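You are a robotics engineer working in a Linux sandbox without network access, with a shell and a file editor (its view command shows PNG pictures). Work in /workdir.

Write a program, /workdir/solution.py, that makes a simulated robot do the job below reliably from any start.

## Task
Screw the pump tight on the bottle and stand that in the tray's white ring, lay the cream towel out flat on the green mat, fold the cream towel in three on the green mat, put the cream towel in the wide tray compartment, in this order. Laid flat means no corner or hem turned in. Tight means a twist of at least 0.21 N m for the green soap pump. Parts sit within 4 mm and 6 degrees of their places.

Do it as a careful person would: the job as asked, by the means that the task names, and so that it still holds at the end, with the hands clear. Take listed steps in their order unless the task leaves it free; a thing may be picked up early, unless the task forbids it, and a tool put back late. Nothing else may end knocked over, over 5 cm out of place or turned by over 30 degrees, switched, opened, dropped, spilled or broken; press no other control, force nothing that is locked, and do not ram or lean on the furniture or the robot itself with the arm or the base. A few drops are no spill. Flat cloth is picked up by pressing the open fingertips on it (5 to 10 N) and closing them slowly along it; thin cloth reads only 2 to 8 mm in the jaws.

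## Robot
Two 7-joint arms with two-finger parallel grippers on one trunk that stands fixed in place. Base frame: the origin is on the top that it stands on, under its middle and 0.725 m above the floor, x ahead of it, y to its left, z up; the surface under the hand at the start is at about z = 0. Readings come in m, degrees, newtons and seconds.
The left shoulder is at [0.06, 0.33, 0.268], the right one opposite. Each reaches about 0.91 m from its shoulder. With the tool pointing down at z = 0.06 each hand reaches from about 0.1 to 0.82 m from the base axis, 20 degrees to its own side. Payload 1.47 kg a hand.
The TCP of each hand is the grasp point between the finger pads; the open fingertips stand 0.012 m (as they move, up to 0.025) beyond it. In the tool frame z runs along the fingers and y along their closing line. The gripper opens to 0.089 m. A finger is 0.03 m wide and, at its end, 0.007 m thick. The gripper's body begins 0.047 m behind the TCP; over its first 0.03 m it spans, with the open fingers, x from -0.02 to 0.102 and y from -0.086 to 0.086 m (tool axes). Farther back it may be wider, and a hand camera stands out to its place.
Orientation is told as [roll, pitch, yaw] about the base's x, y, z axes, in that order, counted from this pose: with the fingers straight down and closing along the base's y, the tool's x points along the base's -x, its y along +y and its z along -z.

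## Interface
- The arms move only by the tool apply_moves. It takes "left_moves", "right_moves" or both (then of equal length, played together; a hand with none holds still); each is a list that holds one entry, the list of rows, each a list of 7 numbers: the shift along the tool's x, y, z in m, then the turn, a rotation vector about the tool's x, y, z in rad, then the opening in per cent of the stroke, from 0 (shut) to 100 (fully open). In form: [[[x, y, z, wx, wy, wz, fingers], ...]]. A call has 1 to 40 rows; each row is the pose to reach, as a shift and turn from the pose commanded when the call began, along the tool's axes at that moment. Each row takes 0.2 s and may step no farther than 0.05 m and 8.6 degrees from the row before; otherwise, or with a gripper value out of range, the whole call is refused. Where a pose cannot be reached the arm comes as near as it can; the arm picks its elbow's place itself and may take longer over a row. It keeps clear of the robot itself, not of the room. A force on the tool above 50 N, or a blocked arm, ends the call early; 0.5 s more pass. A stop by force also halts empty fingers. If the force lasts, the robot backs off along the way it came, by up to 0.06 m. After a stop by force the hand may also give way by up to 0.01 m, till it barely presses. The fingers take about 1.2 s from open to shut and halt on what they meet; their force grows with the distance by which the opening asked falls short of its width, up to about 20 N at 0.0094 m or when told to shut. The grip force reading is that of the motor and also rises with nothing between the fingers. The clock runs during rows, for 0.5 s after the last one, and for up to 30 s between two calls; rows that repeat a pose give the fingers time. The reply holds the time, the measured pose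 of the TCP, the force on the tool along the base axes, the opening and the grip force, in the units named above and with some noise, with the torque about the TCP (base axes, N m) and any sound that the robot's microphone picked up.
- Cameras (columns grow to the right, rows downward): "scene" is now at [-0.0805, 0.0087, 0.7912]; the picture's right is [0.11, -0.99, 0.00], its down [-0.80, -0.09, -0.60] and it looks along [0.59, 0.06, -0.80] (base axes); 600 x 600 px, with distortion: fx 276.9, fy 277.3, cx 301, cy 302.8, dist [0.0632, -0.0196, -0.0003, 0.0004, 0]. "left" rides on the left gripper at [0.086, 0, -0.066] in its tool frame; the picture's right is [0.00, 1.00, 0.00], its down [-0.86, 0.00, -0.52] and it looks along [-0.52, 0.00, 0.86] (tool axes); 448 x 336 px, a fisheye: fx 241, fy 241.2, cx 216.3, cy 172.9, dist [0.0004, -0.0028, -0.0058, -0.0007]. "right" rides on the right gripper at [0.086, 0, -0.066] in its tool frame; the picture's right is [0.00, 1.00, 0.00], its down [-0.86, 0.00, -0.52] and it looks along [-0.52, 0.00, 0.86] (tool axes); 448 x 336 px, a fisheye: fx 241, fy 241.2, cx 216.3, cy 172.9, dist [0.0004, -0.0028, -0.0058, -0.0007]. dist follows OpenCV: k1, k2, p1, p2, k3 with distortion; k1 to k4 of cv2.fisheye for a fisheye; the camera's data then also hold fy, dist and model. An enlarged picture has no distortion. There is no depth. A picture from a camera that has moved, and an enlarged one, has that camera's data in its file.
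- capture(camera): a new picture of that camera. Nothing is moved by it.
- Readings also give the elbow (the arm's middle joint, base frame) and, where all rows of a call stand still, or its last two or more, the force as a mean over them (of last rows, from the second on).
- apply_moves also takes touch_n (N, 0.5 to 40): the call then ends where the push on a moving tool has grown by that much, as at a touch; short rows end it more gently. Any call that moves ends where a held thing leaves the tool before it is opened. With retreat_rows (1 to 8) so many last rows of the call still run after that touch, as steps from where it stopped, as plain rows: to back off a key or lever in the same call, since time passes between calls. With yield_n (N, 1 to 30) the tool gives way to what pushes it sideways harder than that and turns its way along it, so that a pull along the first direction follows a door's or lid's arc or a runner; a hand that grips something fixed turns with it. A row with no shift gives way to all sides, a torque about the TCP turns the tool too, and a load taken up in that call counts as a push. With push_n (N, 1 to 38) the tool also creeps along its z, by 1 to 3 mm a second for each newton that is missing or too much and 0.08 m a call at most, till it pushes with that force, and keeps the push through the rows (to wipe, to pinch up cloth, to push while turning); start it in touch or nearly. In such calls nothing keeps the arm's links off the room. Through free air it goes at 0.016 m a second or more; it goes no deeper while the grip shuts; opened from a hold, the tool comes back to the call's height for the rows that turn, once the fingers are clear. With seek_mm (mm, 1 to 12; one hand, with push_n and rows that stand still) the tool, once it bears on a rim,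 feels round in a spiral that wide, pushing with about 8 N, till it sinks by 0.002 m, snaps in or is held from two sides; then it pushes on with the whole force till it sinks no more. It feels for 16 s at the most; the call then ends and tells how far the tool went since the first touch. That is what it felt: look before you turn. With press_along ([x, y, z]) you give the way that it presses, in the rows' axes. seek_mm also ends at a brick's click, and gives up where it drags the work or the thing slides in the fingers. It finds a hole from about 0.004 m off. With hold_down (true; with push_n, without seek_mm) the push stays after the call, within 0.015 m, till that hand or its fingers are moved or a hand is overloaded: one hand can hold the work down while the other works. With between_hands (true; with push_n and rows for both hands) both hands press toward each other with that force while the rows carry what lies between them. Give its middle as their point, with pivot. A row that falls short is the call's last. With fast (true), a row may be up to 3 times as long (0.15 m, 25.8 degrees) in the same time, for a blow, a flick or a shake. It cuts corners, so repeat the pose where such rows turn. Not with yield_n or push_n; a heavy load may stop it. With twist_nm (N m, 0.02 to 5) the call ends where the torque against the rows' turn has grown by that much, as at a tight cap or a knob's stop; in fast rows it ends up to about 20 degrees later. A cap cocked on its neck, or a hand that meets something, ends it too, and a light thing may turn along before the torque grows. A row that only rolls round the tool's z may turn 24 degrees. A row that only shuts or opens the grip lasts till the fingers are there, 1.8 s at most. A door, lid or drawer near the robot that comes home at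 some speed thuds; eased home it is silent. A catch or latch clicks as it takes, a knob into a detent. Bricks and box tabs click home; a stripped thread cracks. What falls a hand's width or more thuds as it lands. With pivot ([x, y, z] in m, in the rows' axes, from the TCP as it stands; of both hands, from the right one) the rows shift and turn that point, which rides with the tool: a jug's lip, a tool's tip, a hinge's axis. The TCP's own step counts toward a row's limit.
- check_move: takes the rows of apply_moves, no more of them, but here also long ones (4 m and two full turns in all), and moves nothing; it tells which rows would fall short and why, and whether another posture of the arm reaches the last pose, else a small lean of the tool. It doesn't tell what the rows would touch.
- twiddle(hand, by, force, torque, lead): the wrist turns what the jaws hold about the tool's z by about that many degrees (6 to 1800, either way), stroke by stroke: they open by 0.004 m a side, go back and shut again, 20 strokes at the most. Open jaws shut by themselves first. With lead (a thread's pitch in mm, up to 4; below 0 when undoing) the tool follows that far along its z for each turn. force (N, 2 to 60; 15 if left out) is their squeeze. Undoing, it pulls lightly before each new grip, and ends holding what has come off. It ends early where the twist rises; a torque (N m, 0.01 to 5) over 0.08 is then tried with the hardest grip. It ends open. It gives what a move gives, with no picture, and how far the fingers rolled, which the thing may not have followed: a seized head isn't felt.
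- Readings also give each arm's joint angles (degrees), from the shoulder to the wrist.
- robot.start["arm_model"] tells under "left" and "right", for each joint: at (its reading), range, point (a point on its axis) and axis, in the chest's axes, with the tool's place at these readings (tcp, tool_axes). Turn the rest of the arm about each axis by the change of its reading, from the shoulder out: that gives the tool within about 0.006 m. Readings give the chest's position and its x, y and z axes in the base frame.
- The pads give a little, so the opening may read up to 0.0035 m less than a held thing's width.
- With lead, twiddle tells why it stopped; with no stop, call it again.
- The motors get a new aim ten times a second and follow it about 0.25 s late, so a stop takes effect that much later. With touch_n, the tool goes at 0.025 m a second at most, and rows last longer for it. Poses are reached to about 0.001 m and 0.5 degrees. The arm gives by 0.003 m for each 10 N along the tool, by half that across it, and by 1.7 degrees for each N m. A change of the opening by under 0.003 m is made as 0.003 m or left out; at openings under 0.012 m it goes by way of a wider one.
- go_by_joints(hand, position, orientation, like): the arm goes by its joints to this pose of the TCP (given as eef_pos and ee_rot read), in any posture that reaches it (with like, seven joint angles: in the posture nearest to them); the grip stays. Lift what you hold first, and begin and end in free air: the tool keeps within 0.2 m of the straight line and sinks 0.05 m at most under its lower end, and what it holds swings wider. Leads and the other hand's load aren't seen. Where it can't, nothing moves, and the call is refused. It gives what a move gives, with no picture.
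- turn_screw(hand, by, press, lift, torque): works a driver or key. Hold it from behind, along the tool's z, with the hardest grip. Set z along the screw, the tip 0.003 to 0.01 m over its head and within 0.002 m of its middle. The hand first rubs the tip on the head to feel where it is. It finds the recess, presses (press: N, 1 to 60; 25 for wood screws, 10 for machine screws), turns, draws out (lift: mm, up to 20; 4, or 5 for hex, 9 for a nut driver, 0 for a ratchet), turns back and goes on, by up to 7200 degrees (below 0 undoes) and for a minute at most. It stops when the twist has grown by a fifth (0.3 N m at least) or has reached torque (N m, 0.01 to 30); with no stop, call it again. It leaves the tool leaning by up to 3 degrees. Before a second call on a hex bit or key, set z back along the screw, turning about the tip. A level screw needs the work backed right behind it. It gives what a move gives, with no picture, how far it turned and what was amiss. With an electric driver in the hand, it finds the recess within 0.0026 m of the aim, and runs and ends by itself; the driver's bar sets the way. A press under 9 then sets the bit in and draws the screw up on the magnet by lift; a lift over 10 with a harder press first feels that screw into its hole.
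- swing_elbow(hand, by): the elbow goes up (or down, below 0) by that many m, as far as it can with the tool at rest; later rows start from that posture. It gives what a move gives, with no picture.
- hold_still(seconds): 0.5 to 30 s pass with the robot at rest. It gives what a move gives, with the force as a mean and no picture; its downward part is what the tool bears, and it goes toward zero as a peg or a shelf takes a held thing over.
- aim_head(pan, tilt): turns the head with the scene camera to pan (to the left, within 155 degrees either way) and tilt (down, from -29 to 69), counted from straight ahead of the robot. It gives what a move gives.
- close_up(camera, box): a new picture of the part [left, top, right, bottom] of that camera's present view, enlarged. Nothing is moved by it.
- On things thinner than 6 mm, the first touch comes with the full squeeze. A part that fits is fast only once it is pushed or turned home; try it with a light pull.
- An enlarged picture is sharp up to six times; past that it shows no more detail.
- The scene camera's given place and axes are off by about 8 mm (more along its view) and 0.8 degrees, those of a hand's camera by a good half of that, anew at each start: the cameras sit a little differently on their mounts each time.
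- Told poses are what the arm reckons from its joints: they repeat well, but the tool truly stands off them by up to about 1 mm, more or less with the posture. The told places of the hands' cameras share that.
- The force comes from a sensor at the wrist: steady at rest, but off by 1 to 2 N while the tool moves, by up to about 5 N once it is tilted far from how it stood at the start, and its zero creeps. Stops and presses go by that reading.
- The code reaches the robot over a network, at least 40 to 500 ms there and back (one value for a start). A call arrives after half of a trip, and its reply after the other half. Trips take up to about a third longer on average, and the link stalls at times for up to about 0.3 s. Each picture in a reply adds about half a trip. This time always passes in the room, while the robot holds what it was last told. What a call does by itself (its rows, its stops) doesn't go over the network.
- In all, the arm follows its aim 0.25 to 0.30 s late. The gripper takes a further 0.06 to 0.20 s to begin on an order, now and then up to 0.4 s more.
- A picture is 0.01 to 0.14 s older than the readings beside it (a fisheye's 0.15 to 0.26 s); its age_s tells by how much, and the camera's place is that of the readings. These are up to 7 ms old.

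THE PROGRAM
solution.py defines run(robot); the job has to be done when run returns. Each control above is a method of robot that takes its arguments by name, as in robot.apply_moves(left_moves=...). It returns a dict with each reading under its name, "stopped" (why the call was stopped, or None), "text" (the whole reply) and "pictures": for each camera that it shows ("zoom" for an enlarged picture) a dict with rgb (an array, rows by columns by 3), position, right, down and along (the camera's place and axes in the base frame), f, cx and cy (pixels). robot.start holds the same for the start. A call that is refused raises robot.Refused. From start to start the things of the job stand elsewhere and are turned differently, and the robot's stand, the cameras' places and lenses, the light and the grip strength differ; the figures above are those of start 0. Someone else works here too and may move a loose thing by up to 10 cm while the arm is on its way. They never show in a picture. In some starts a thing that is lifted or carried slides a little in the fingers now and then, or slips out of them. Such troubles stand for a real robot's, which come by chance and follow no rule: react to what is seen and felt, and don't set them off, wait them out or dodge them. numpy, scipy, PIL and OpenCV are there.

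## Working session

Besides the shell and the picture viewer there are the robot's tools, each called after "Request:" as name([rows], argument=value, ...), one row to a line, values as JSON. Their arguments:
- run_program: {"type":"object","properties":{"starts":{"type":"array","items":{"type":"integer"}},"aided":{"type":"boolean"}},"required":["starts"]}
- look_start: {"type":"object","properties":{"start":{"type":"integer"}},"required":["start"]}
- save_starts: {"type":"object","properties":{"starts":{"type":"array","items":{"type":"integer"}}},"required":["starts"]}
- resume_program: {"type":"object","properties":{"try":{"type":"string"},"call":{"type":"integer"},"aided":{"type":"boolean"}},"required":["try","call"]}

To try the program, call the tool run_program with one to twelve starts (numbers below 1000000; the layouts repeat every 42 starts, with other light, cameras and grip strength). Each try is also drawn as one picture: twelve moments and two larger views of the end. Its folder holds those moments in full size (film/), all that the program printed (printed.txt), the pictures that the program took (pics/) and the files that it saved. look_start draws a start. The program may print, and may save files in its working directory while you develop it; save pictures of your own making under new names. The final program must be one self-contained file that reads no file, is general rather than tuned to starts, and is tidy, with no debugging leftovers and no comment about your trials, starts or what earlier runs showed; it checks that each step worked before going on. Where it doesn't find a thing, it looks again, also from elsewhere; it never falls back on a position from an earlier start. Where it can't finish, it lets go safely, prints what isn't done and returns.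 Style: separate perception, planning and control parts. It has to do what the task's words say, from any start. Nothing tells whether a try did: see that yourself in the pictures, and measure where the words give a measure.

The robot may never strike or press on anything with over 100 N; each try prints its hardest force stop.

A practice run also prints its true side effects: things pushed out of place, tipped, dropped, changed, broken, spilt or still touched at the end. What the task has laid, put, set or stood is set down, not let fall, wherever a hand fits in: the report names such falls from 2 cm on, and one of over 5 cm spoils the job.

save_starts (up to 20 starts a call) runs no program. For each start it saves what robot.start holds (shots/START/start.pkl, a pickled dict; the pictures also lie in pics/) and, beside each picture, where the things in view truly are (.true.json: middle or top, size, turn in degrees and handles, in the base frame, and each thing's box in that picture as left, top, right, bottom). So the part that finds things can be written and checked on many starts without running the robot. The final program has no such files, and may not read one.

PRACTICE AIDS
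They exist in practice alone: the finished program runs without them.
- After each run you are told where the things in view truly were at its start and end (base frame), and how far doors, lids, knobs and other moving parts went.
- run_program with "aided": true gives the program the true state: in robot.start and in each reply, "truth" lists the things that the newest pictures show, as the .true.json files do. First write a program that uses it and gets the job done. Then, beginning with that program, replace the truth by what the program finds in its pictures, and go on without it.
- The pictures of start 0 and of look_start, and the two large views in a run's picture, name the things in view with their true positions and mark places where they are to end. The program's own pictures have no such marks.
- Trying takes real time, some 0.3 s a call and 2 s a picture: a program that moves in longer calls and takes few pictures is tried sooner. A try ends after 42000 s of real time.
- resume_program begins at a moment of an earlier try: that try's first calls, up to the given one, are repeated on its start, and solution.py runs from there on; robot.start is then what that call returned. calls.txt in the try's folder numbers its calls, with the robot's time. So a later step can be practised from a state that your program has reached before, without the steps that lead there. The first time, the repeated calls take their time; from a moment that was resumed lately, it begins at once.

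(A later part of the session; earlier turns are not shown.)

```bash
cd /workdir; cat src/60_towel.py src/62_laundry.py src/90_run.py
```

```text
# ---------------------------------------------------------------- the job: the towel

class Cloth:
    """The hands' skills with the towel."""

    def __init__(self, rig, eyes):
        self.rig, self.eyes, self.room, self.chooser = rig, eyes, rig.planner.room, Chooser(rig.planner)
        self.seen = None

    def look(self, around, height):
        """The towel's outline, seen with the arms out of the way."""
        self.rig.rest_both()
        self.seen = self.eyes.find_towel(around, height)
        self.room.clutter.update(self.seen)
        return self.seen

    def still_there(self):
        if self.seen.has_moved(self.eyes.towel(self.seen.around, self.seen.height)):
            raise Mishap("the towel has moved")

    def pinch(self, pinches, push=8):
        """Sets the fingertips of these hands on the cloth, then shuts them slowly along it."""
        rig = self.rig
        if not rig.follow({hand: [pinch.pose(0.055)] for hand, pinch in pinches.items()}, step=0.03,
                          grips={hand: percent(pinch.opening) for hand, pinch in pinches.items()}):
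            raise Mishap("the hands don't get down to the towel")
        for hand, pinch in pinches.items():
            rig.move(hand, pinch.pose(0.008), step=0.004, touch_n=3)
            if "out of reach" in rig.reply["text"] and rig.tips(hand)[2] > pinch.point[2] + 0.016:
                rig.planner.bar(hand, rig.joints()[hand])
                self.room.misses = self.room.misses + [pinch.point]
                raise Mishap(f"the {hand} hand doesn't get down to the towel")
        for hand in pinches:
            for _ in range(3):
                grips = np.linspace(percent(rig.gap(hand)), 0, 2 + int(rig.gap(hand) / 0.016))
                if rig.set_fingers([hand], *[grips[0]] * 3, *grips, push_n=push, press_along=(rig.pose(hand)[1].T @ -UP).tolist()):
                    break
        rig.follow({hand: [(rig.pose(hand)[0] + UP * 0.008, rig.pose(hand)[1])] for hand in pinches})
        missed = [pinch.point for hand, pinch in pinches.items() if not rig.holds(hand)]
        self.room.misses = self.room.misses + missed if missed else []
        if missed:
            raise Mishap("the fingers closed on nothing")

    def let_go(self, hands, grip=50):
        rig = self.rig
        rig.set_fingers(hands, grip)
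        rig.follow({hand: [(rig.pose(hand)[0] + UP * 0.08, rig.pose(hand)[1])] for hand in hands}, step=0.025)

    def carry(self, scripts, **options):
        """Moves hands that must get through and keep their hold on the cloth."""
        if not self.rig.follow(scripts, **options) or not all(map(self.rig.holds, scripts)):
            raise Mishap(self.rig.stopped() or "the towel was lost or a pose was out of reach")

    def take(self, plans, pinches):
        """Brings the hands over their places, one after the other, and pinches."""
        for hand in pinches:
            self.rig.begin(hand, [plans[hand]], check=False)
        if len(pinches) > 1:
            if not self.rig.in_reach({hand: plans[hand].poses[1:] for hand in HANDS}):
                for hand in HANDS:
                    self.rig.planner.bar(hand, plans[hand].joints[0])
                raise Mishap("the arms would be in each other's way")
            self.still_there()
        self.pinch(pinches)

    def stretch(self, limit):
        """Draws the hands apart until the cloth is taut; gives the distance between the fingertips."""
        rig = self.rig
        between = rig.tips("left") - rig.tips("right")
        more = unit(between) * (limit - np.linalg.norm(between)) / 2
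        rig.follow({hand: [(rig.pose(hand)[0] + more * SIDE[hand], rig.pose(hand)[1])] for hand in HANDS}, step=0.004, touch_n=3)
        return float(np.linalg.norm(rig.tips("left") - rig.tips("right")))

    def lay(self, lay, plans, widest):
        """Lifts the towel with both hands, draws it taut and lays it down."""
        self.carry({hand: plans[hand].poses[2:-3] for hand in HANDS}, step=0.035, smooth=True)
        wider = lay.site.along * (self.stretch(widest) - 0.002 - lay.span) / 2
        poses = {hand: [(position + wider * SIDE[hand], axes) for position, axes in plans[hand].poses[-3:]] for hand in HANDS}
        self.carry({hand: poses[hand][:2] for hand in HANDS}, step=0.02, smooth=True)
        by_tray = {hand: self.room.tray.distance(poses[hand][2][0] + poses[hand][2][1][:, 2] * FINGER_REACH) < 0.036 for hand in HANDS}
        self.carry({hand: [(poses[hand][2][0] + UP * TRAY_HEIGHT * by_tray[hand], poses[hand][2][1])] for hand in HANDS}, step=0.01)
        self.let_go(HANDS)

    def slide_tray(self, goal):
        """Takes the tray by a wall, slides it towards a goal and looks where it is; False if it wasn't taken."""
        rig = self.rig
        ways = tray_slides(self.room, goal, self.seen)
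        found = self.chooser.one([(0.0, None, hand, lambda: ways) for hand in HANDS], rig.joints())
        if not found:
            return False
        hand, taken = found[1], False
        plan = rig.begin(hand, found[2])
        pinch = ways[plan.index].pinch
        rig.carry(hand, pinch.pose(0.04), step=0.02, grip=percent(pinch.opening), rest=2)
        if rig.move(hand, plan.poses[1], step=0.004, touch_n=4):
            rig.set_fingers([hand], 20, 10, 0)
            taken = rig.holds(hand)
        if taken:
            rig.move(hand, plan.poses[2], step=0.004, step_angle=1.5, touch_n=20)
        self.let_go([hand], 35)
        rig.rest_both()
        self.eyes.follow_tray(0.0)
        return taken

    def make_room(self):
        """Moves the tray a little aside where the flat towel would hardly fit beside it, and back where that was too far."""
        room = self.room
        home, goal = room.tray, roomier_tray(room)
        for _ in range(3):
            if not (goal and self.slide_tray(goal)) or np.linalg.norm(room.tray.centre - home.centre) < TRAY_SLIDE + 0.005:
                return
            goal = Box(goal.centre, room.tray.yaw, TRAY_SIZE)

    def homes(self):
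        """The best sites (cost, box) for the flat towel, rated also by how well the arms can fold it there."""
        rated = []
        for cost, site in Sites(self.room, 0.025).best(TOWEL_SIZE)[:4]:
            ends = [folds(self.room, box, [Corner(point, 0.0) for point in box.corners()], FIRST_FLAP, LAYER)
                    for box in (site, site.facing(site.yaw + 180))]
            chosen = [self.chooser.two(choices, dict.fromkeys(HANDS, REST_POSTURE)) for choices in ends]
            rated.append((1.5 * cost - 0.6 * min(found[1]["left"].merit if found else -10.0 for found in chosen), site))
        least = min(cost for cost, _ in rated)
        return [(cost - least, site) for cost, site in rated if cost < least + 4]

    def lay_by_hem(self, sites, places, hems):
        """Lays the towel out by one of the hems; gives the lay, that hem and the face that is up, or None if the arms can't."""
        chosen = self.chooser.two([choice for hem in hems for choice in hem_lays(self.room, sites, places, hem)], self.rig.joints())
        if not chosen:
            return None
        (lay, hem, face), plans, pinches = chosen
        self.take(plans, pinches)
        self.lay(lay, plans, hem.length - 2 * SIDE_INSET + 0.02)
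        return lay, hem, face

    def lay_by_diagonal(self, sites, corner):
        """Trails the towel from a corner, takes the corner that trails last, and lays it doubled; gives that corner, or None."""
        rig = self.rig
        found = self.chooser.one(trails(self.room, sites, corner), rig.joints())
        if not found:
            return None
        trail, hand, plans, ways = found
        plan = rig.begin(hand, plans)
        held, tail, chosen = ways[plan.index].pinch, corner, None
        self.still_there()
        self.pinch({hand: held})
        self.carry({hand: plan.poses[2:4]}, step=0.035, smooth=True, rest=3)
        self.carry({hand: plan.poses[4:6]}, step=0.02, smooth=True)
        trailed = self.eyes.towel(trail.site.centre)
        if len(trailed.points):
            tail = trailed.far_end(at_height(rig.pose(hand)[0], 0.0), -trail.aside)
            if trail.is_whole(tail.point):
                chosen = self.chooser.two(diagonal_lays(self.room, sites, trail, held, rig.pose(hand), tail), rig.joints(), [hand])
        if chosen:
            self.take(*chosen[1:])
            self.lay(*chosen[:2], DIAGONAL_SPAN)
        else:
            top, axes = plan.poses[3]
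            self.carry({hand: [(top, axes), (at_height(top, 0.33), axes), plan.poses[6]]}, step=0.03, smooth=True)
            self.let_go([hand])
            self.chooser.doubt += 0.5
        return tail

    def fold(self, boxes, flap, below):
        """Turns a flap over from the hardest of the ends that the boxes face, and gives that box; None unless the arms can do them all."""
        options = [self.chooser.two(folds(self.room, box, self.seen.tips(box), flap, below), self.rig.joints()) for box in boxes]
        if not all(options):
            return None
        box, plans, pinches = min(options, key=lambda option: option[1]["left"].merit)
        self.take(plans, pinches)
        self.carry({hand: plans[hand].poses[2:-2] for hand in HANDS}, step=0.015, step_angle=5)
        self.rig.set_fingers(HANDS, 25)
        self.rig.follow({hand: plans[hand].poses[-2:] for hand in HANDS}, step=0.012)
        return box

    def stow(self, packet):
        """Carries the folded towel into the compartment; False if no arm can."""
        ways = stow_ways(self.room, packet)
        found = self.chooser.one([(0.0, packet, hand, lambda: ways) for hand in HANDS], self.rig.joints())
        if not found:
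            return False
        hand = found[1]
        plan = self.rig.begin(hand, found[2])
        self.still_there()
        self.pinch({hand: ways[plan.index].pinch}, 10)
        self.carry({hand: plan.poses[2:4]}, step=0.02, smooth=True)
        self.carry({hand: plan.poses[4:6]}, step=0.025, step_angle=6, smooth=True, rest=3)
        self.carry({hand: plan.poses[6:-1]}, step=0.012)
        self.rig.set_fingers([hand], 55)
        self.rig.move(hand, plan.poses[-1], step=0.02)
        return True

    def free_hands(self):
        """Lowers the towel onto the mat if it is held, and lets go."""
        rig = self.rig
        self.chooser.doubt += 0.7
        holding = {hand: rig.pose(hand) for hand in HANDS if rig.holds(hand)}
        middle = np.mean([pose[0] for pose in holding.values()], 0) if holding else np.zeros(3)
        if middle[2] > 0.2:
            home = at_height(Sites(self.room, 0.05).best(DOUBLED_SIZE)[0][1].centre - middle, 0.0)
            rig.follow({hand: [(position + home, axes)] for hand, (position, axes) in holding.items()}, step=0.025, smooth=True)
        if middle[2] > 0.07:
            rig.follow({hand: [(at_height(rig.pose(hand)[0], 0.06), rig.pose(hand)[1])] for hand in holding}, step=0.025)
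        low = [hand for hand in HANDS if rig.pose(hand)[0][2] < 0.3 or hand in holding]
        if low:
            self.let_go(low)


class Laundry:
    """Lays the towel out, folds it in three and stows it; each step begins with a look at what the last one left."""

    def __init__(self, cloth):
        self.cloth, self.room = cloth, cloth.room
        self.folds, self.lays, self.stalls, self.best_share = 0, 0, 0, 0.0
        self.open_end = self.tail = self.homes = None
        self.tried = []         # the outward bearings of the hems that have been held since the towel last opened further
        self.carried = self.stowed = False

    def run(self):
        self.cloth.rig.tolerance = 0.012
        self.room.clutter = Clutter(self.room.mat, self.room.tray, self.cloth.eyes.overviews)
        for _ in range(40):
            try:
                if self.homes is None:
                    self.prepare()
                self.step()
                if self.stowed:
                    return
            except Mishap as mishap:
                print("trying the towel again:", mishap)
                self.cloth.free_hands()
        raise Failure("the towel could not be laid flat, folded and stowed")

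    def undone(self):
        return (["laying the towel flat"] * (self.folds == 0) + ["folding it in three"] * (self.folds < 2)
                + ["putting it in the tray"] * (not self.stowed))

    def prepare(self):
        """Makes room for the flat towel and settles where it may lie."""
        self.cloth.look(self.room.mat.centre, LAYER)
        self.cloth.eyes.follow_tray(0.0)
        try:
            self.cloth.make_room()
        finally:
            self.homes = self.cloth.homes()

    def step(self):
        """Does what is next, until the folded towel is seen to lie in the compartment."""
        room = self.room
        seen = self.cloth.look((compartment(room.tray) if self.carried else room.mat).centre,
                               LAYER * (0.7 + 0.6 * self.folds) + TRAY_FLOOR * self.carried)
        box = self.folded_box(seen)
        if self.folds == 2:
            self.cloth.eyes.follow_tray()
            self.stowed, self.carried = self.carried and compartment(room.tray).distance(seen.points).max() < 0.012, True
            if not (self.stowed or self.cloth.stow(box)):
                raise Failure("the folded towel can't be carried to the tray")
            return
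        self.carried = False
        if self.folds == 1:
            folded = self.cloth.fold([box], box.size[0] / 2, 2 * LAYER)
        else:
            folded = self.lies_flat(seen) and self.cloth.fold([box, box.facing(box.yaw + 180)], FIRST_FLAP, LAYER)
        if folded:
            self.folds, self.open_end = self.folds + 1, folded.yaw + 180
            self.stalls, self.best_share, self.tried = 0, 0.0, [folded.yaw]
        else:
            self.folds = 0
            self.spread(seen)

    def folded_box(self, seen):
        """The rectangle that the towel fills; folds that don't show as they should no longer count."""
        box = seen.rectangle()
        filled = seen.share * TOWEL_SIZE.prod() / box.size.prod() > 0.88
        if self.folds == 2 and not (filled and np.all(np.abs(box.size - [0.265, 0.143]) < [0.025, 0.025])):
            self.folds, self.open_end = 1, self.open_end + 180
        if self.folds == 1:
            facing = box.facing(self.open_end)
            if filled and np.all(np.abs(facing.size - [0.279, 0.262]) < [0.025, 0.025]):
                return facing
            self.folds = 0
        return box

    def lies_flat(self, seen):
        box, sites = seen.rectangle(), Sites(self.room, 0.025)
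        full = Box(box.centre, box.yaw, TOWEL_SIZE)
        return (seen.share > 0.95 and seen.shortfall(full) < min(0.012 + 0.001 * self.lays, 0.018)
                and sites.cost(full) < min(sites.cost(home) for _, home in self.homes) + 8 + 2 * self.lays)

    def spread(self, seen):
        """Does the one thing that is likeliest to bring the towel nearer to lying flat."""
        cloth, loose = self.cloth, Sites(self.room, 0.05)
        if seen.share > min(self.best_share + 0.03, 0.93):
            self.stalls, self.tried = 0, self.tried[-1:]
        else:
            self.stalls += 1
        self.best_share = max(self.best_share, seen.share)
        hems = seen.hems() if self.stalls < (2 if seen.share < 0.8 else 4) and seen.share > 0.4 else []
        for hem in hems:
            hem.fault += 5 * sum(abs(wrap(bearing(hem.outward) - tried)) < 40 for tried in self.tried)
        elsewhere = [(cost + (5 if seen.share > DOUBLED_SHARE else 1), site) for cost, site in loose.best(TOWEL_SIZE)
                     if all(abs(wrap(site.yaw - home.yaw, 180)) > 10 for _, home in self.homes)]
        laid = cloth.lay_by_hem(loose, self.homes + elsewhere, sorted(hems, key=lambda hem: hem.fault)[:3])
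        if laid:
            lay, hem, face = laid
            self.tried = [bearing(lay.onward) + face * (tried - bearing(hem.outward)) for tried in self.tried] + [bearing(lay.onward)]
            self.lays += seen.share > 0.9
            return
        self.stalls, self.best_share, self.tried = 0, 0.0, []
        tail = self.tail and seen.share < 0.5 and not self.room.misses and seen.nearest(self.tail.point, 0.02)
        for corner in ([tail] if tail else []) + seen.best_corners(self.room.misses)[:4]:
            self.tail = cloth.lay_by_diagonal(loose, corner)
            if self.tail:
                return
        raise Failure("the towel is out of reach")


# ---------------------------------------------------------------- the job as a whole

def run(robot):
    rig = Rig(robot, Planner(robot.start, Room()))
    eyes = Eyes(rig)
    dispenser, laundry = Dispenser(rig, eyes), Laundry(Cloth(rig, eyes))
    try:
        eyes.survey()
        dispenser.run()
        laundry.run()
        if not eyes.pump_at_ring():
            dispenser.run()
            rig.rest_both()
    except Exception as trouble:        # whatever it is, nothing may stay in the hands
        print(f"giving up: {trouble}; not done:", ", ".join(dispenser.undone() + laundry.undone()) or "clearing the hands")
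        for hand in sorted(HANDS, key=rig.gap):
            with contextlib.suppress(Failure):
                rig.set_down(hand)
```

```bash
cd /workdir; cat src/00_head.py src/10_geom.py src/30_arm.py src/35_plan.py src/40_rig.py
```

```text
"""Screws the pump on the bottle, stands it in the ring, then flattens, folds and stows the towel.

Parts, in this order: geometry, perception, planning, control, and the job itself.
Lengths are in metres; angles are in degrees, except for joint vectors (radians).
"""
import contextlib
import itertools
import re

import cv2
import numpy as np
from scipy import ndimage, optimize
from scipy.spatial.transform import Rotation

HANDS = ("left", "right")
OTHER = {"left": "right", "right": "left"}
SIDE = {"left": 1.0, "right": -1.0}
UP = np.array([0.0, 0.0, 1.0])
TOOL_DOWN = np.diag([-1.0, 1.0, -1.0])
STROKE = 0.089
TOWEL_SIZE = np.array([0.418, 0.257])
CAMERA_IN_TOOL = np.array([0.086, 0.0, -0.066])
SIGHT_PITCH = 17.0          # from the tool's z to the middle of the view that the fingers leave free


class Failure(Exception):
    """A step could not be done."""


class Mishap(Failure):
    """An attempt went wrong in a way that a fresh look and another attempt may mend."""


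# ---------------------------------------------------------------- geometry

def unit(v):
    v = np.asarray(v, float)
    return v / np.linalg.norm(v, axis=-1, keepdims=True)


def at_height(point, z):
    return np.array([point[0], point[1], z], float)


def heading(yaw):
    return np.array([np.cos(np.radians(yaw)), np.sin(np.radians(yaw)), 0.0])


def bearing(v):
    return float(np.degrees(np.arctan2(v[1], v[0])))


def wrap(angle, period=360.0):
    return (angle + period / 2) % period - period / 2


def turn(axis, angle):
    return Rotation.from_rotvec(unit(axis) * angle, degrees=True).as_matrix()


def tool(yaw, lean=0.0, towards=None):
    """Tool axes with the fingers down and the camera facing `yaw`; `lean` tips the fingers that way, or `towards`."""
    return turn(heading((yaw if towards is None else towards) + 90), -lean) @ turn(UP, yaw) @ TOOL_DOWN


def axes_from_reading(angles):
    return Rotation.from_euler("xyz", angles, degrees=True).as_matrix() @ TOOL_DOWN


def reading_from_axes(axes):
    spin = axes @ TOOL_DOWN.T
    yaw = bearing(spin[:, 0])
    rest = turn(UP, -yaw) @ spin
    return np.array([bearing([rest[1, 1], -rest[1, 2]]), bearing([rest[0, 0], -rest[2, 0]]), yaw])


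def viewpoint(target, yaw, distance, depression=90.0):
    """Tool pose from which the hand's camera looks at a target."""
    axes = tool(yaw, 90.0 - depression - SIGHT_PITCH)
    sight = tool(yaw, 90.0 - depression)[:, 2]
    return np.asarray(target) - sight * distance - axes @ CAMERA_IN_TOOL, axes


class Box:
    """A level rectangle; its first side runs along `yaw`."""

    def __init__(self, centre, yaw, size):
        self.centre, self.yaw, self.size = at_height(centre, 0.0), float(yaw), np.asarray(size, float)
        self.along, self.across = heading(yaw), heading(yaw + 90)

    def local(self, points):
        offset = np.asarray(points)[..., :2] - self.centre[:2]
        return np.stack([offset @ self.along[:2], offset @ self.across[:2]], -1)

    def world(self, u, v, z=0.0):
        u, v = np.asarray(u, float)[..., None], np.asarray(v, float)[..., None]
        return self.centre + u * self.along + v * self.across + z * UP

    def corners(self, z=0.0):
        return self.world(np.array([1, -1, -1, 1]) * self.size[0] / 2, np.array([1, 1, -1, -1]) * self.size[1] / 2, z)

    def grid(self, *counts):
        """Points that are spread evenly over the rectangle, its outline included."""
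        u, v = np.meshgrid(*(np.linspace(-0.5, 0.5, count) * size for count, size in zip(counts, self.size)))
        return self.world(u.ravel(), v.ravel())

    def facing(self, yaw):
        """The same rectangle with its first side as near to a bearing as may be."""
        quarters = int(round((yaw - self.yaw) / 90))
        return Box(self.centre, self.yaw + 90 * quarters, self.size[::-1] if quarters % 2 else self.size)

    def distance(self, points):
        """Level distance to the outline, negative inside."""
        excess = np.abs(self.local(points)) - self.size / 2
        return np.linalg.norm(np.maximum(excess, 0), axis=-1) + np.minimum(excess.max(-1), 0)


def count_near(points, point, radius):
    return sum(np.linalg.norm((other - point)[:2]) < radius for other in points)


def steps_between(a, b, step, step_angle):
    angle = np.degrees(Rotation.from_matrix(a[1].T @ b[1]).magnitude())
    return max(1, int(np.ceil(max(np.linalg.norm(b[0] - a[0]) / step, angle / step_angle) - 1e-6)))


def interpolate(a, b, count):
    """`count` poses from just after pose a up to pose b."""
    spin = Rotation.from_matrix(a[1].T @ b[1]).as_rotvec()
    return [(a[0] + (b[0] - a[0]) * t, a[1] @ Rotation.from_rotvec(spin * t).as_matrix())
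            for t in np.arange(1, count + 1) / count]


def smoothed(start, track, width=5):
    """The running mean of a track of poses: it sets off and stops gently, so that what hangs from the hand hardly swings."""
    poses = [start] * (width - 1) + track + track[-1:] * (width - 1)
    positions, spins = np.array([pose[0] for pose in poses]), Rotation.from_matrix([pose[1] for pose in poses])
    return [(positions[i:i + width].mean(0), spins[i:i + width].mean().as_matrix()) for i in range(len(poses) - width + 1)]


# ---------------------------------------------------------------- planning: the arms

# Balls that cover the right arm: (link, x, y, z, radius), from the shoulder with all joints at zero.
ARM_BALLS = np.array([
    (0, 0, 0, -0.235, 0.060), (0, 0, 0, -0.160, 0.052), (1, 0, 0, -0.080, 0.052), (1, 0, 0, 0.000, 0.058),
    (2, 0, 0.085, 0.000, 0.055), (2, 0, 0.080, 0.105, 0.052), (2, 0, 0, 0.130, 0.055), (2, 0, 0, 0.210, 0.050),
    (3, 0.045, 0, 0.285, 0.062), (4, 0.050, -0.085, 0.293, 0.052), (4, -0.010, -0.075, 0.385, 0.050),
    (4, -0.025, 0, 0.420, 0.050), (4, -0.025, 0, 0.490, 0.046), (5, -0.025, -0.050, 0.555, 0.042),
    (5, -0.025, -0.055, 0.635, 0.044), (6, -0.025, 0.010, 0.635, 0.048), (6, -0.101, 0, 0.635, 0.048),
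    (6, -0.101, 0, 0.705, 0.044)])
# Balls that cover a gripper and its camera: (x, y, z, radius) in the tool frame.
HAND_BALLS = np.array([
    (0, 0, -0.125, 0.040), (0, 0, -0.1, 0.037), (0, 0, -0.075, 0.030), (0.048, 0, -0.095, 0.022), (0.084, 0, -0.073, 0.024),
    (0, 0.050, -0.062, 0.022), (0, -0.050, -0.062, 0.022), (0, 0.025, -0.020, 0.017), (0, -0.025, -0.020, 0.017)])
BALL_RADII = np.r_[ARM_BALLS[:, 4], HAND_BALLS[:, 3]]
KEPT_RADII = BALL_RADII + 0.017 * (np.arange(len(BALL_RADII)) < 4)          # as the other arm has to keep off them
FIRST_HAND_BALL = len(ARM_BALLS)
FIRST_WRIST_BALL = FIRST_HAND_BALL - 4
FIRST_ELBOW_BALL = 8
# The head's pole with its bracket: (x, y, z, radius).
POLE_BALLS = np.array([(0, 0, 0.03, 0.045), (0, 0, 0.09, 0.04), (0.04, 0, 0.125, 0.026)]
                      + [(-0.01 - 0.17 * z, 0, z, 0.028) for z in np.arange(0.18, 0.7, 0.05)]
                      + [(-0.13, 0, 0.78, 0.09)])
SHOULDER_SWEEP = 0.155          # the room that an arm needs about its shoulder to swing freely
READY_POSTURE = np.radians([0, -32, 0, 118, 0, 94, 0])
REST_POSTURE = np.radians([0, -32, 0, 100, 0, 40, 0])


def ball_gaps(a, radii_a, b, radii_b):
    """Smallest gap between two sets of balls; the leading axes are batches."""
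    distance = np.linalg.norm(a[..., :, None, :] - b[..., None, :, :], axis=-1)
    return (distance - radii_a[:, None] - radii_b[None, :]).min(axis=(-1, -2))


class Arm:
    """Kinematics of one arm. Every method works on a batch of joint vectors."""

    def __init__(self, start, hand):
        model = start["arm_model"][hand]
        chest, origin = np.array(start["chest axes"]).T, np.array(start["chest position"])
        self.hand = hand
        self.limits = np.radians(model["range"])
        self.balls_at_zero = np.zeros((len(ARM_BALLS), 3))
        self._describe(np.array(model["point"]) @ chest.T + origin, np.array(model["axis"]) @ chest.T,
                       chest @ model["tcp"] + origin, chest @ np.array(model["tool_axes"]).T)
        tcp, axes, points, directions, _ = self.forward(-np.radians([model["at"]]))
        self._describe(points[0], directions[0], tcp[0], axes[0])
        self.shoulder = self.points[0]
        self.balls_at_zero = self.shoulder + ARM_BALLS[:, 1:4] * [1, -SIDE[hand], 1]

    def _describe(self, points, directions, tcp, axes):
        self.points, self.directions, self.tcp = points, unit(directions), tcp
        self.axes = Rotation.from_matrix(axes).as_matrix()
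        self.cross = np.array([np.cross(np.eye(3), d) for d in self.directions])

    def forward(self, q):
        """TCP, tool axes, joint points, joint axes and the frames of the links."""
        rotation, shift = np.tile(np.eye(3), (len(q), 1, 1)), np.zeros((len(q), 3))
        points, directions, frames = [], [], []
        for i, k in enumerate(self.cross):
            frames.append((rotation, shift))
            points.append(rotation @ self.points[i] + shift)
            directions.append(rotation @ self.directions[i])
            angle = q[:, i, None, None]
            rotation = rotation @ (np.eye(3) + np.sin(angle) * k + (1 - np.cos(angle)) * (k @ k))
            shift = points[-1] - rotation @ self.points[i]
        return rotation @ self.tcp + shift, rotation @ self.axes, np.stack(points, 1), np.stack(directions, 1), frames

    def balls(self, q):
        tcp, axes, _, _, frames = self.forward(q)
        arm = [frames[int(link)][0] @ centre + frames[int(link)][1]
               for link, centre in zip(ARM_BALLS[:, 0], self.balls_at_zero)]
        hand = tcp[:, None] + HAND_BALLS[:, :3] @ axes.transpose(0, 2, 1)
        return np.concatenate([np.stack(arm, 1), hand], 1)

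    def solve(self, q, position, axes, rounds):
        """Least joint motion from q towards a pose; gives the joints and the miss that is left."""
        for _ in range(rounds):
            tcp, now, points, directions, _ = self.forward(q)
            spin = Rotation.from_matrix(axes @ now.transpose(0, 2, 1)).as_rotvec()
            error = np.concatenate([position - tcp, 0.25 * spin], 1)
            jacobian = np.concatenate([np.cross(directions, tcp[:, None] - points), 0.25 * directions], 2)
            gram = jacobian.transpose(0, 2, 1) @ jacobian + 2e-4 * np.eye(6)
            change = (jacobian @ np.linalg.solve(gram, error[..., None]))[..., 0]
            q = q + change / np.maximum(1.0, np.abs(change).max(1, keepdims=True) / 0.5)
        return q, np.linalg.norm(error, axis=1)

    def postures(self, positions, axes):
        """Postures with the elbow swung variously for each pose, and the pose that each belongs to."""
        swings = np.radians([-100, -70, -40, -15, 15, 40, 70, 100])
        owner = np.repeat(np.arange(len(positions)), len(swings))
        swing = np.tile(swings, len(positions))
        positions, axes = positions[owner], axes[owner]
        wrist = positions - 0.2 * axes[:, :, 2] - self.shoulder
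        sense = self.directions[0, 2]
        azimuth = np.arctan2(wrist[:, 1], wrist[:, 0])
        roll = np.arctan2(axes[:, 1, 0], axes[:, 0, 0]) - azimuth
        far = np.clip((np.linalg.norm(wrist[:, :2], axis=1) - 0.3) / 0.35, 0, 1)
        q = np.stack([sense * (azimuth + swing * (1 - 0.7 * far)), -0.6 + 1.2 * far, -sense * swing * 0.8,
                      2.3 - 1.5 * far, 0 * far, 1.3 + 0 * far, -sense * wrap(roll, 2 * np.pi)], 1)
        q, miss = self.solve(q, positions, axes, 24)
        q = wrap(q, 2 * np.pi)
        good = (miss < 1e-3) & (self.room_in_joints(q) > 0.03) & (np.abs(q[:, 4]) < 2.6)
        return q[good], owner[good]

    def room_in_joints(self, q):
        room = np.minimum(q - self.limits[:, 0], self.limits[:, 1] - q)
        return np.minimum(room.min(1), q[:, 3] - 0.12)

    def clearance(self, balls):
        """Smallest gap of the arm to itself, the other shoulder, the pole and the table."""
        radii, elbow, wrist, hand = BALL_RADII, FIRST_ELBOW_BALL, FIRST_WRIST_BALL, FIRST_HAND_BALL
        gaps = [ball_gaps(balls[:, wrist:], radii[wrist:], balls[:, :elbow], radii[:elbow]),
                ball_gaps(balls[:, hand:], radii[hand:], balls[:, elbow:wrist + 2], radii[elbow:wrist + 2]) + 0.01,
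                ball_gaps(balls[:, wrist:], radii[wrist:], self.shoulder[None] * [1, -1, 1], np.array([SHOULDER_SWEEP])),
                ball_gaps(balls[:, 4:], radii[4:], POLE_BALLS[:, :3], POLE_BALLS[:, 3]),
                (balls[:, 4:hand, 2] - radii[4:hand]).min(1) - 0.01,
                (balls[:, hand:-2, 2] - radii[hand:-2]).min(1) + 0.005]
        return np.min(gaps, axis=0)


# ---------------------------------------------------------------- planning: motions

class Room:
    """Where the arms may go: low over the known work area only, and clear of the things in it."""

    SAFE_HEIGHT = 0.36
    LOW_HEIGHT = 0.05

    def __init__(self):
        self.mat = self.tray = self.clutter = None
        self.things, self.misses = {}, []
        self.nozzle = 0.0           # the bearing of the pump's nozzle in the tray, once the bottle stands in the ring

    def set_tray(self, tray):
        """Takes in a new place of the tray, with the bottle in its ring."""
        self.tray, foot = tray, tray.world(*RING_IN_TRAY, TRAY_FLOOR)
        head = [[*(foot + UP * 0.112), 0.022], [*(foot + UP * 0.126 + heading(tray.yaw + self.nozzle) * 0.022), 0.018]]
        self.things["bottle"] = np.vstack([bottle_balls(foot), head])

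    def floor(self, point):
        """The point on the tray's floor or on the table that lies under a point."""
        return at_height(point, TRAY_FLOOR if self.tray.distance(point) < 0 else 0.0)

    def gap(self, balls, ignore=()):
        centres, radii = balls[:, 4:], BALL_RADII[4:]
        x, y, z = centres[..., 0], centres[..., 1], centres[..., 2] - radii
        within = np.minimum(0.62 - np.abs(y) - radii, 0.95 - x - radii)
        low = np.minimum(np.minimum(0.43 - x - radii, x - radii + 0.17), z - self.LOW_HEIGHT)
        if self.mat is not None:
            off = self.mat.distance(centres)
            low = np.maximum(low, np.maximum(0.06 - off, np.minimum(0.11 - off - radii, z - self.LOW_HEIGHT)))
        if self.tray is not None:
            near = 0.33 - self.tray.distance(centres) - radii
            low = np.maximum(low, near)
            if abs(self.tray.centre[1]) > 0.25:
                within = np.where(y * self.tray.centre[1] > 0, np.maximum(within, near), within)
        gaps = [within.min(1), np.maximum(low, z - self.SAFE_HEIGHT).min(1)]
        if self.tray is not None:
            gaps.append(np.maximum(self.tray.distance(centres) - radii, z - 0.015)[:, :-2].min(1))
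        if self.clutter is not None:
            gaps.append(np.maximum(self.clutter.distance(centres) - radii, z - 0.04).min(1))
        for name, thing in self.things.items():
            if name not in ignore:
                gaps.append(ball_gaps(centres, radii, thing[:, :3], thing[:, 3]))
        return np.min(gaps, axis=0)


class Plan:
    """One chosen way through a script: its number, its poses and the joints along them; `stops` ties these together."""
< truncated lines 311-346 >
...ange(positions.shape[1]):
            if not len(q):
                break
            q, miss = arm.solve(q, positions[owner, k], axes[owner, k], 4 if k else 8)
            b = arm.balls(q)
            gap = np.minimum(arm.clearance(b), self.room.gap(b, ignore))
            if other_balls is not None:
                gap = np.minimum(gap, ball_gaps(b, BALL_RADII, other_balls, KEPT_RADII))
            if k or not from_here:
                ease = np.minimum(ease, np.stack([gap, arm.room_in_joints(q)], 1))
            keep = (miss < 0.004) & (ease[:, 0] > 0) & (ease[:, 1] > 0.01)
            joints, balls = np.concatenate([joints, q[:, None]], 1)[keep], np.concatenate([balls, b[:, None]], 1)[keep]
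            q, owner, ease = q[keep], owner[keep], ease[keep]
        if not len(q):
            return owner, joints, balls, np.zeros(0)
        merit = (40 * np.minimum(ease[:, 0], 0.035) + 3 * np.minimum(ease[:, 1], 0.35) + 25 * np.minimum(ease[:, 1] - 0.1, 0)
                 + 4 * np.minimum(balls[:, :, FIRST_ELBOW_BALL, 2].min(1), 0.52)
                 - 0.12 * np.linalg.norm(joints[:, 0] - now, axis=1) - np.asarray(costs)[owner])
        merit -= 4 * np.sum(np.abs(joints[:, :1, :6] - self.refused[hand][:, :6]).max(-1) < 0.4, axis=1)
        order = np.argsort(-merit)
        return owner[order], joints[order], balls[order], merit[order]

    def one(self, hand, scripts, now, costs=None, from_here=False, ignore=()):
        """Plans for one hand, best first, while the other arm stays where it is."""
        costs = np.zeros(len(scripts)) if costs is None else costs
        counts = self._counts(scripts)
        owner, joints, _, merit = self._rehearse(hand, scripts, counts, now[hand], from_here, costs, ignore, now[OTHER[hand]])
        return [Plan(int(i), scripts[i], q, m, counts) for i, q, m in zip(owner, joints, merit)]

    def both(self, scripts, now, costs=None, from_here=(), ignore=()):
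        """The best pair of plans for both hands moving together, or None."""
        counts = self._counts(*scripts.values())
        runs = {}
        for hand in HANDS:
            cost = np.zeros(len(scripts[hand])) if costs is None else costs[hand]
            run = self._rehearse(hand, scripts[hand], counts, now[hand], hand in from_here, cost, ignore, None)
            if not len(run[0]):
                return None
            spread = np.argsort([np.sum(run[0][:i] == script) for i, script in enumerate(run[0])], kind="stable")
            runs[hand] = [part[spread[:36]] for part in run]
        left, right = runs["left"], runs["right"]
        first = FIRST_ELBOW_BALL
        outer = slice(first, None)
        gaps = np.array([ball_gaps(b[None, :, outer], BALL_RADII[outer], right[2][:, :, outer], BALL_RADII[outer]).min(1)
                         for b in left[2]])
        for hand, shape in (("left", (-1, 1)), ("right", (1, -1))):
            base = runs[OTHER[hand]][2][0, 0, :first]
            gaps = np.minimum(gaps, ball_gaps(runs[hand][2], BALL_RADII, base, KEPT_RADII[:first]).min(1).reshape(shape))
        merit = np.where(gaps > 0.008, left[3][:, None] + right[3][None, :] + 60 * np.minimum(gaps, 0.04), -np.inf)
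        best = np.unravel_index(np.argmax(merit), merit.shape)
        if not np.isfinite(merit[best]):
            return None
        return {hand: Plan(int(runs[hand][0][i]), scripts[hand][runs[hand][0][i]], runs[hand][1][i], merit[best], counts)
                for hand, i in zip(HANDS, best)}

    def swing_gap(self, hand, start, goal, other, ignore=()):
        """Smallest gap on the way when all joints go evenly from one posture to another."""
        arm = self.arms[hand]
        balls = arm.balls(np.linspace(start, goal, 24)[1:-1])
        other_balls = self.arms[OTHER[hand]].balls(other[None])[0]
        return min(arm.clearance(balls).min(), self.room.gap(balls, ignore).min(),
                   ball_gaps(balls, BALL_RADII, other_balls, BALL_RADII).min())

    def route(self, hand, goal, now, ignore=(), detour=False):
        """Postures that lead to the goal posture: straight if that is clear, else by a higher way, else none."""
        arm, start, other = self.arms[hand], now[hand], now[OTHER[hand]]
        if not detour and self.swing_gap(hand, start, goal, other, ignore) > 0.012:
            return [goal]
        ends = np.array([start, goal])
        tcp, axes = arm.forward(ends)[:2]
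        raised, _ = arm.solve(ends, np.column_stack([tcp[:, :2], np.maximum(tcp[:, 2] + 0.05, 0.36)]), axes, 12)
        raised = np.where(arm.room_in_joints(raised)[:, None] > 0, raised, ends)
        rests = [np.r_[READY_POSTURE[:6], roll] for roll in (0.0, np.clip(start[6], -2, 2), np.clip(goal[6], -2, 2))]
        routes = [] if detour else [[], [raised[0]], [raised[1]], [raised[0], raised[1]]]
        routes += [[rest] for rest in rests] + [[raised[0], rest, raised[1]] for rest in rests]
        gaps = np.array([min(self.swing_gap(hand, a, b, other, ignore) for a, b in zip([start] + stops, stops + [goal]))
                         for stops in routes])
        best = np.argmax(np.minimum(gaps, 0.015) - 0.001 * np.array([len(stops) for stops in routes]))
        return routes[best] + [goal] if gaps[best] > min(0.0, self.swing_gap(hand, start, start, other, ignore)) - 0.003 else []

    def legs(self, hand, start, goal):
        """Postures on the even way from one to another, so many that the tool goes fairly straight between them."""
        for count in range(1, 6):
            way = self.arms[hand].forward(np.linspace(start, goal, 8 * count + 1))[0]
            parts = [way[8 * k:8 * k + 9] for k in range(count)]
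            if all(np.linalg.norm(part - np.linspace(part[0], part[-1], 9), axis=1).max() < 0.16
                   and part[:, 2].min() > part[[0, -1], 2].min() - 0.035 for part in parts):
                break
        return np.linspace(start, goal, count + 1)[1:]

    def reachable(self, hand, plans, now):
        """The best of the plans to whose beginning there is a route, or None."""
        return next((plan for plan in plans[:1] + plans[1:24:4] if self.route(hand, plan.joints[0], now)), None)


# ---------------------------------------------------------------- control

def percent(opening):
    return float(np.clip(100 * opening / STROKE, 0, 100))


def tip_reach(opening):
    """How far the fingertips stand beyond the TCP."""
    return float(np.interp(opening, [0, 0.03, 0.058, 0.08, 0.089], [0.025, 0.0245, 0.0215, 0.0160, 0.012]))


class Rig:
    """The robot, commanded in the base frame."""

    def __init__(self, robot, planner):
        self.robot, self.planner = robot, planner
        self.reply, self.tolerance = robot.start, 0.0
        self.grip = {hand: 100.0 if self.gap(hand) > 0.02 else 0.0 for hand in HANDS}

    def pose(self, hand):
        return np.array(self.reply[hand + "_eef_pos"]), axes_from_reading(self.reply[hand + "_ee_rot"])

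    def tips(self, hand):
        position, axes = self.pose(hand)
        return position + axes[:, 2] * tip_reach(self.gap(hand))

    def gap(self, hand):
        return self.reply[hand + "_finger_gap"]

    def holds(self, hand):
        return self.grip[hand] == 0 and self.gap(hand) > 0.0015

    def force(self, hand):
        return np.array(self.reply[hand + "_force"])

    def torque(self, hand):
        return np.array(self.reply[hand + "_wrist_torque"])

    def joints(self):
        return {hand: np.radians(self.reply[hand + "_joint angles"]) for hand in HANDS}

    def stopped(self):
        return self.reply["stopped"] or ""

    def lost_hold(self):
        return "left the tool" in self.stopped()

    def falls_short(self, text):
        """Whether a reply tells of rows that are out of reach by more than the tolerance."""
        misses = [float(m) + float(degrees) / 500 for m, degrees in re.findall(r"short by ([\d.]+) m and ([\d.]+) degrees", text)]
        return ("out of reach" in text or "fall short" in text) and max(misses, default=1.0) >= self.tolerance

    def aim_head(self, pan, tilt):
        self.reply = self.robot.aim_head(pan=pan, tilt=tilt)

    def wait(self, seconds):
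        self.reply = self.robot.hold_still(seconds=seconds)

    def send(self, rows, **options):
        """Plays rows that are given in the tool frames; False if the call ended early."""
        try:
            self.reply = self.robot.apply_moves(**{hand + "_moves": [r] for hand, r in rows.items()}, **options)
        except self.robot.Refused as refusal:
            raise Mishap(f"the robot refused a move: {refusal}") from refusal
        for hand, r in rows.items():
            self.grip[hand] = r[-1][6]
        return not (self.stopped() or self.falls_short(self.reply["text"]))

    def _rows(self, hand, poses, grip):
        (origin, axes), rows, last = self.pose(hand), [], np.zeros(3)
        for position, target in poses:
            spin = Rotation.from_matrix(axes.T @ target).as_rotvec()
            if np.linalg.norm(spin - last) > np.pi:
                spin -= 2 * np.pi * unit(spin)
            rows.append([*map(float, axes.T @ (position - origin)), *map(float, spin), grip])
            last = spin
        return rows

    def follow(self, scripts, step=0.04, step_angle=7.5, grips=None, rest=0, smooth=False, **options):
        """Takes each hand through its list of poses, together; False if they didn't get through."""
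        ways = {hand: [self.pose(hand)] + list(poses) for hand, poses in scripts.items()}
        counts = [max(steps_between(way[i], way[i + 1], step, step_angle) for way in ways.values())
                  for i in range(len(next(iter(scripts.values()))))]
        tracks = {hand: [pose for a, b, n in zip(way, way[1:], counts) for pose in interpolate(a, b, n)] + way[-1:] * rest
                  for hand, way in ways.items()}
        if smooth:
            tracks = {hand: smoothed(ways[hand][0], track) for hand, track in tracks.items()}
        grips = {**self.grip, **(grips or {})}
        first, holding, alarms = 0, list(filter(self.holds, scripts)), 0
        while first < max(map(len, tracks.values())):
            part = {hand: track[first:first + 40] for hand, track in tracks.items()}
            if self.send({hand: self._rows(hand, poses, grips[hand]) for hand, poses in part.items()}, **options):
                first += 40
            elif self.lost_hold() and all(map(self.holds, holding)) and alarms < 3:
                off = sum(np.linalg.norm([p - self.pose(hand)[0] for p, _ in poses], axis=1) for hand, poses in part.items())
                first, alarms = first + int(off.argmin()), alarms + 1
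            else:
                return False
        return True

    def move(self, hand, *poses, grip=None, **options):
        return self.follow({hand: poses}, grips=None if grip is None else {hand: grip}, **options)

    def carry(self, hand, *poses, **options):
        """Moves a hand that must get through, and must keep what it holds."""
        if not self.move(hand, *poses, **options):
            raise Mishap(self.stopped() or "a pose was out of reach")

    def shift(self, hand, offset, **options):
        position, axes = self.pose(hand)
        return self.move(hand, (position + offset, axes), **options)

    def set_fingers(self, hands, *grips, **options):
        """Opens or shuts through the given openings (per cent) with the tools at rest."""
        return self.send({hand: [[0.0] * 6 + [float(g)] for g in grips] for hand in hands}, **options)

    def in_reach(self, scripts):
        """Whether the robot itself expects to get through these poses."""
        rows = {hand + "_moves": [self._rows(hand, poses, self.grip[hand])] for hand, poses in scripts.items()}
        try:
            return not self.falls_short(self.robot.check_move(**rows)["text"])
        except self.robot.Refused:
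            return True

    def _swing(self, hand, posture):
        for q in self.planner.legs(hand, self.joints()[hand], posture):
            tcp, axes = self.planner.arms[hand].forward(q[None])[:2]
            try:
                self.reply = self.robot.go_by_joints(hand=hand, position=tcp[0].tolist(), like=np.degrees(q).tolist(),
                                                     orientation=reading_from_axes(axes[0]).tolist())
            except self.robot.Refused:
                return False
            if self.stopped():
                raise Mishap(self.stopped())
        return True

    def swing_to(self, hand, posture, ignore=()):
        """Goes by the joints to a posture, in free air."""
        if np.abs(posture - self.joints()[hand]).max() < 0.02:
            return True
        for detour in (False, True):
            route = self.planner.route(hand, posture, self.joints(), ignore, detour)
            if not route or all(self._swing(hand, q) for q in route):
                return bool(route)
        self.planner.bar(hand, posture)
        return False

    def begin(self, hand, plans, ignore=(), check=True):
        """Brings the hand to the first pose of the best plan that it can go through with, and gives that plan."""
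        for plan in plans[:1] + plans[1:24:4]:
            if self.swing_to(hand, plan.joints[0], ignore):
                if not check or len(plan.poses) == 1 or self.in_reach({hand: plan.poses[1:]}):
                    return plan
        raise Mishap(f"the {hand} arm finds no way")

    def rest(self, hand):
        return self.swing_to(hand, REST_POSTURE)

    def rest_both(self):
        """Takes both arms out of the head's view; arms that are in each other's way are first drawn up and apart."""
        for _ in range(4):
            if all([self.rest(hand) for hand in HANDS + HANDS[:1]][1:]):
                return
            for hand in HANDS:
                position, axes = self.pose(hand)
                if np.abs(self.joints()[hand] - REST_POSTURE).max() > 0.1:
                    raised = at_height(position, max(position[2], 0.25))
                    self.move(hand, (raised, axes))
                    plumb = Rotation.align_vectors([-UP], [axes[:, 2]])[0].as_matrix() @ axes
                    self.move(hand, ((raised + [0.45, 0.15 * SIDE[hand], 0.35]) / 2, plumb))
        raise Failure("the arms can't be taken out of the way")

    def settle(self, hand):
        """Lets the hand stand for as long as its camera lags."""
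        self.set_fingers([hand], self.grip[hand])

    def set_down(self, hand, lowest=0.02):
        """Lowers what a hand holds until it meets something, lets go and lifts the hand."""
        if self.holds(hand):
            position, axes = self.pose(hand)
            self.move(hand, (at_height(position, lowest), axes), step=0.003, touch_n=2.5)
        self.set_fingers([hand], 50, 100)
        position, axes = self.pose(hand)
        if position[2] < 0.2:
            back = position - axes[:, 2] * 0.06
            self.move(hand, (back, axes), (at_height(back, max(back[2], 0.22)), axes), step=0.03)
```

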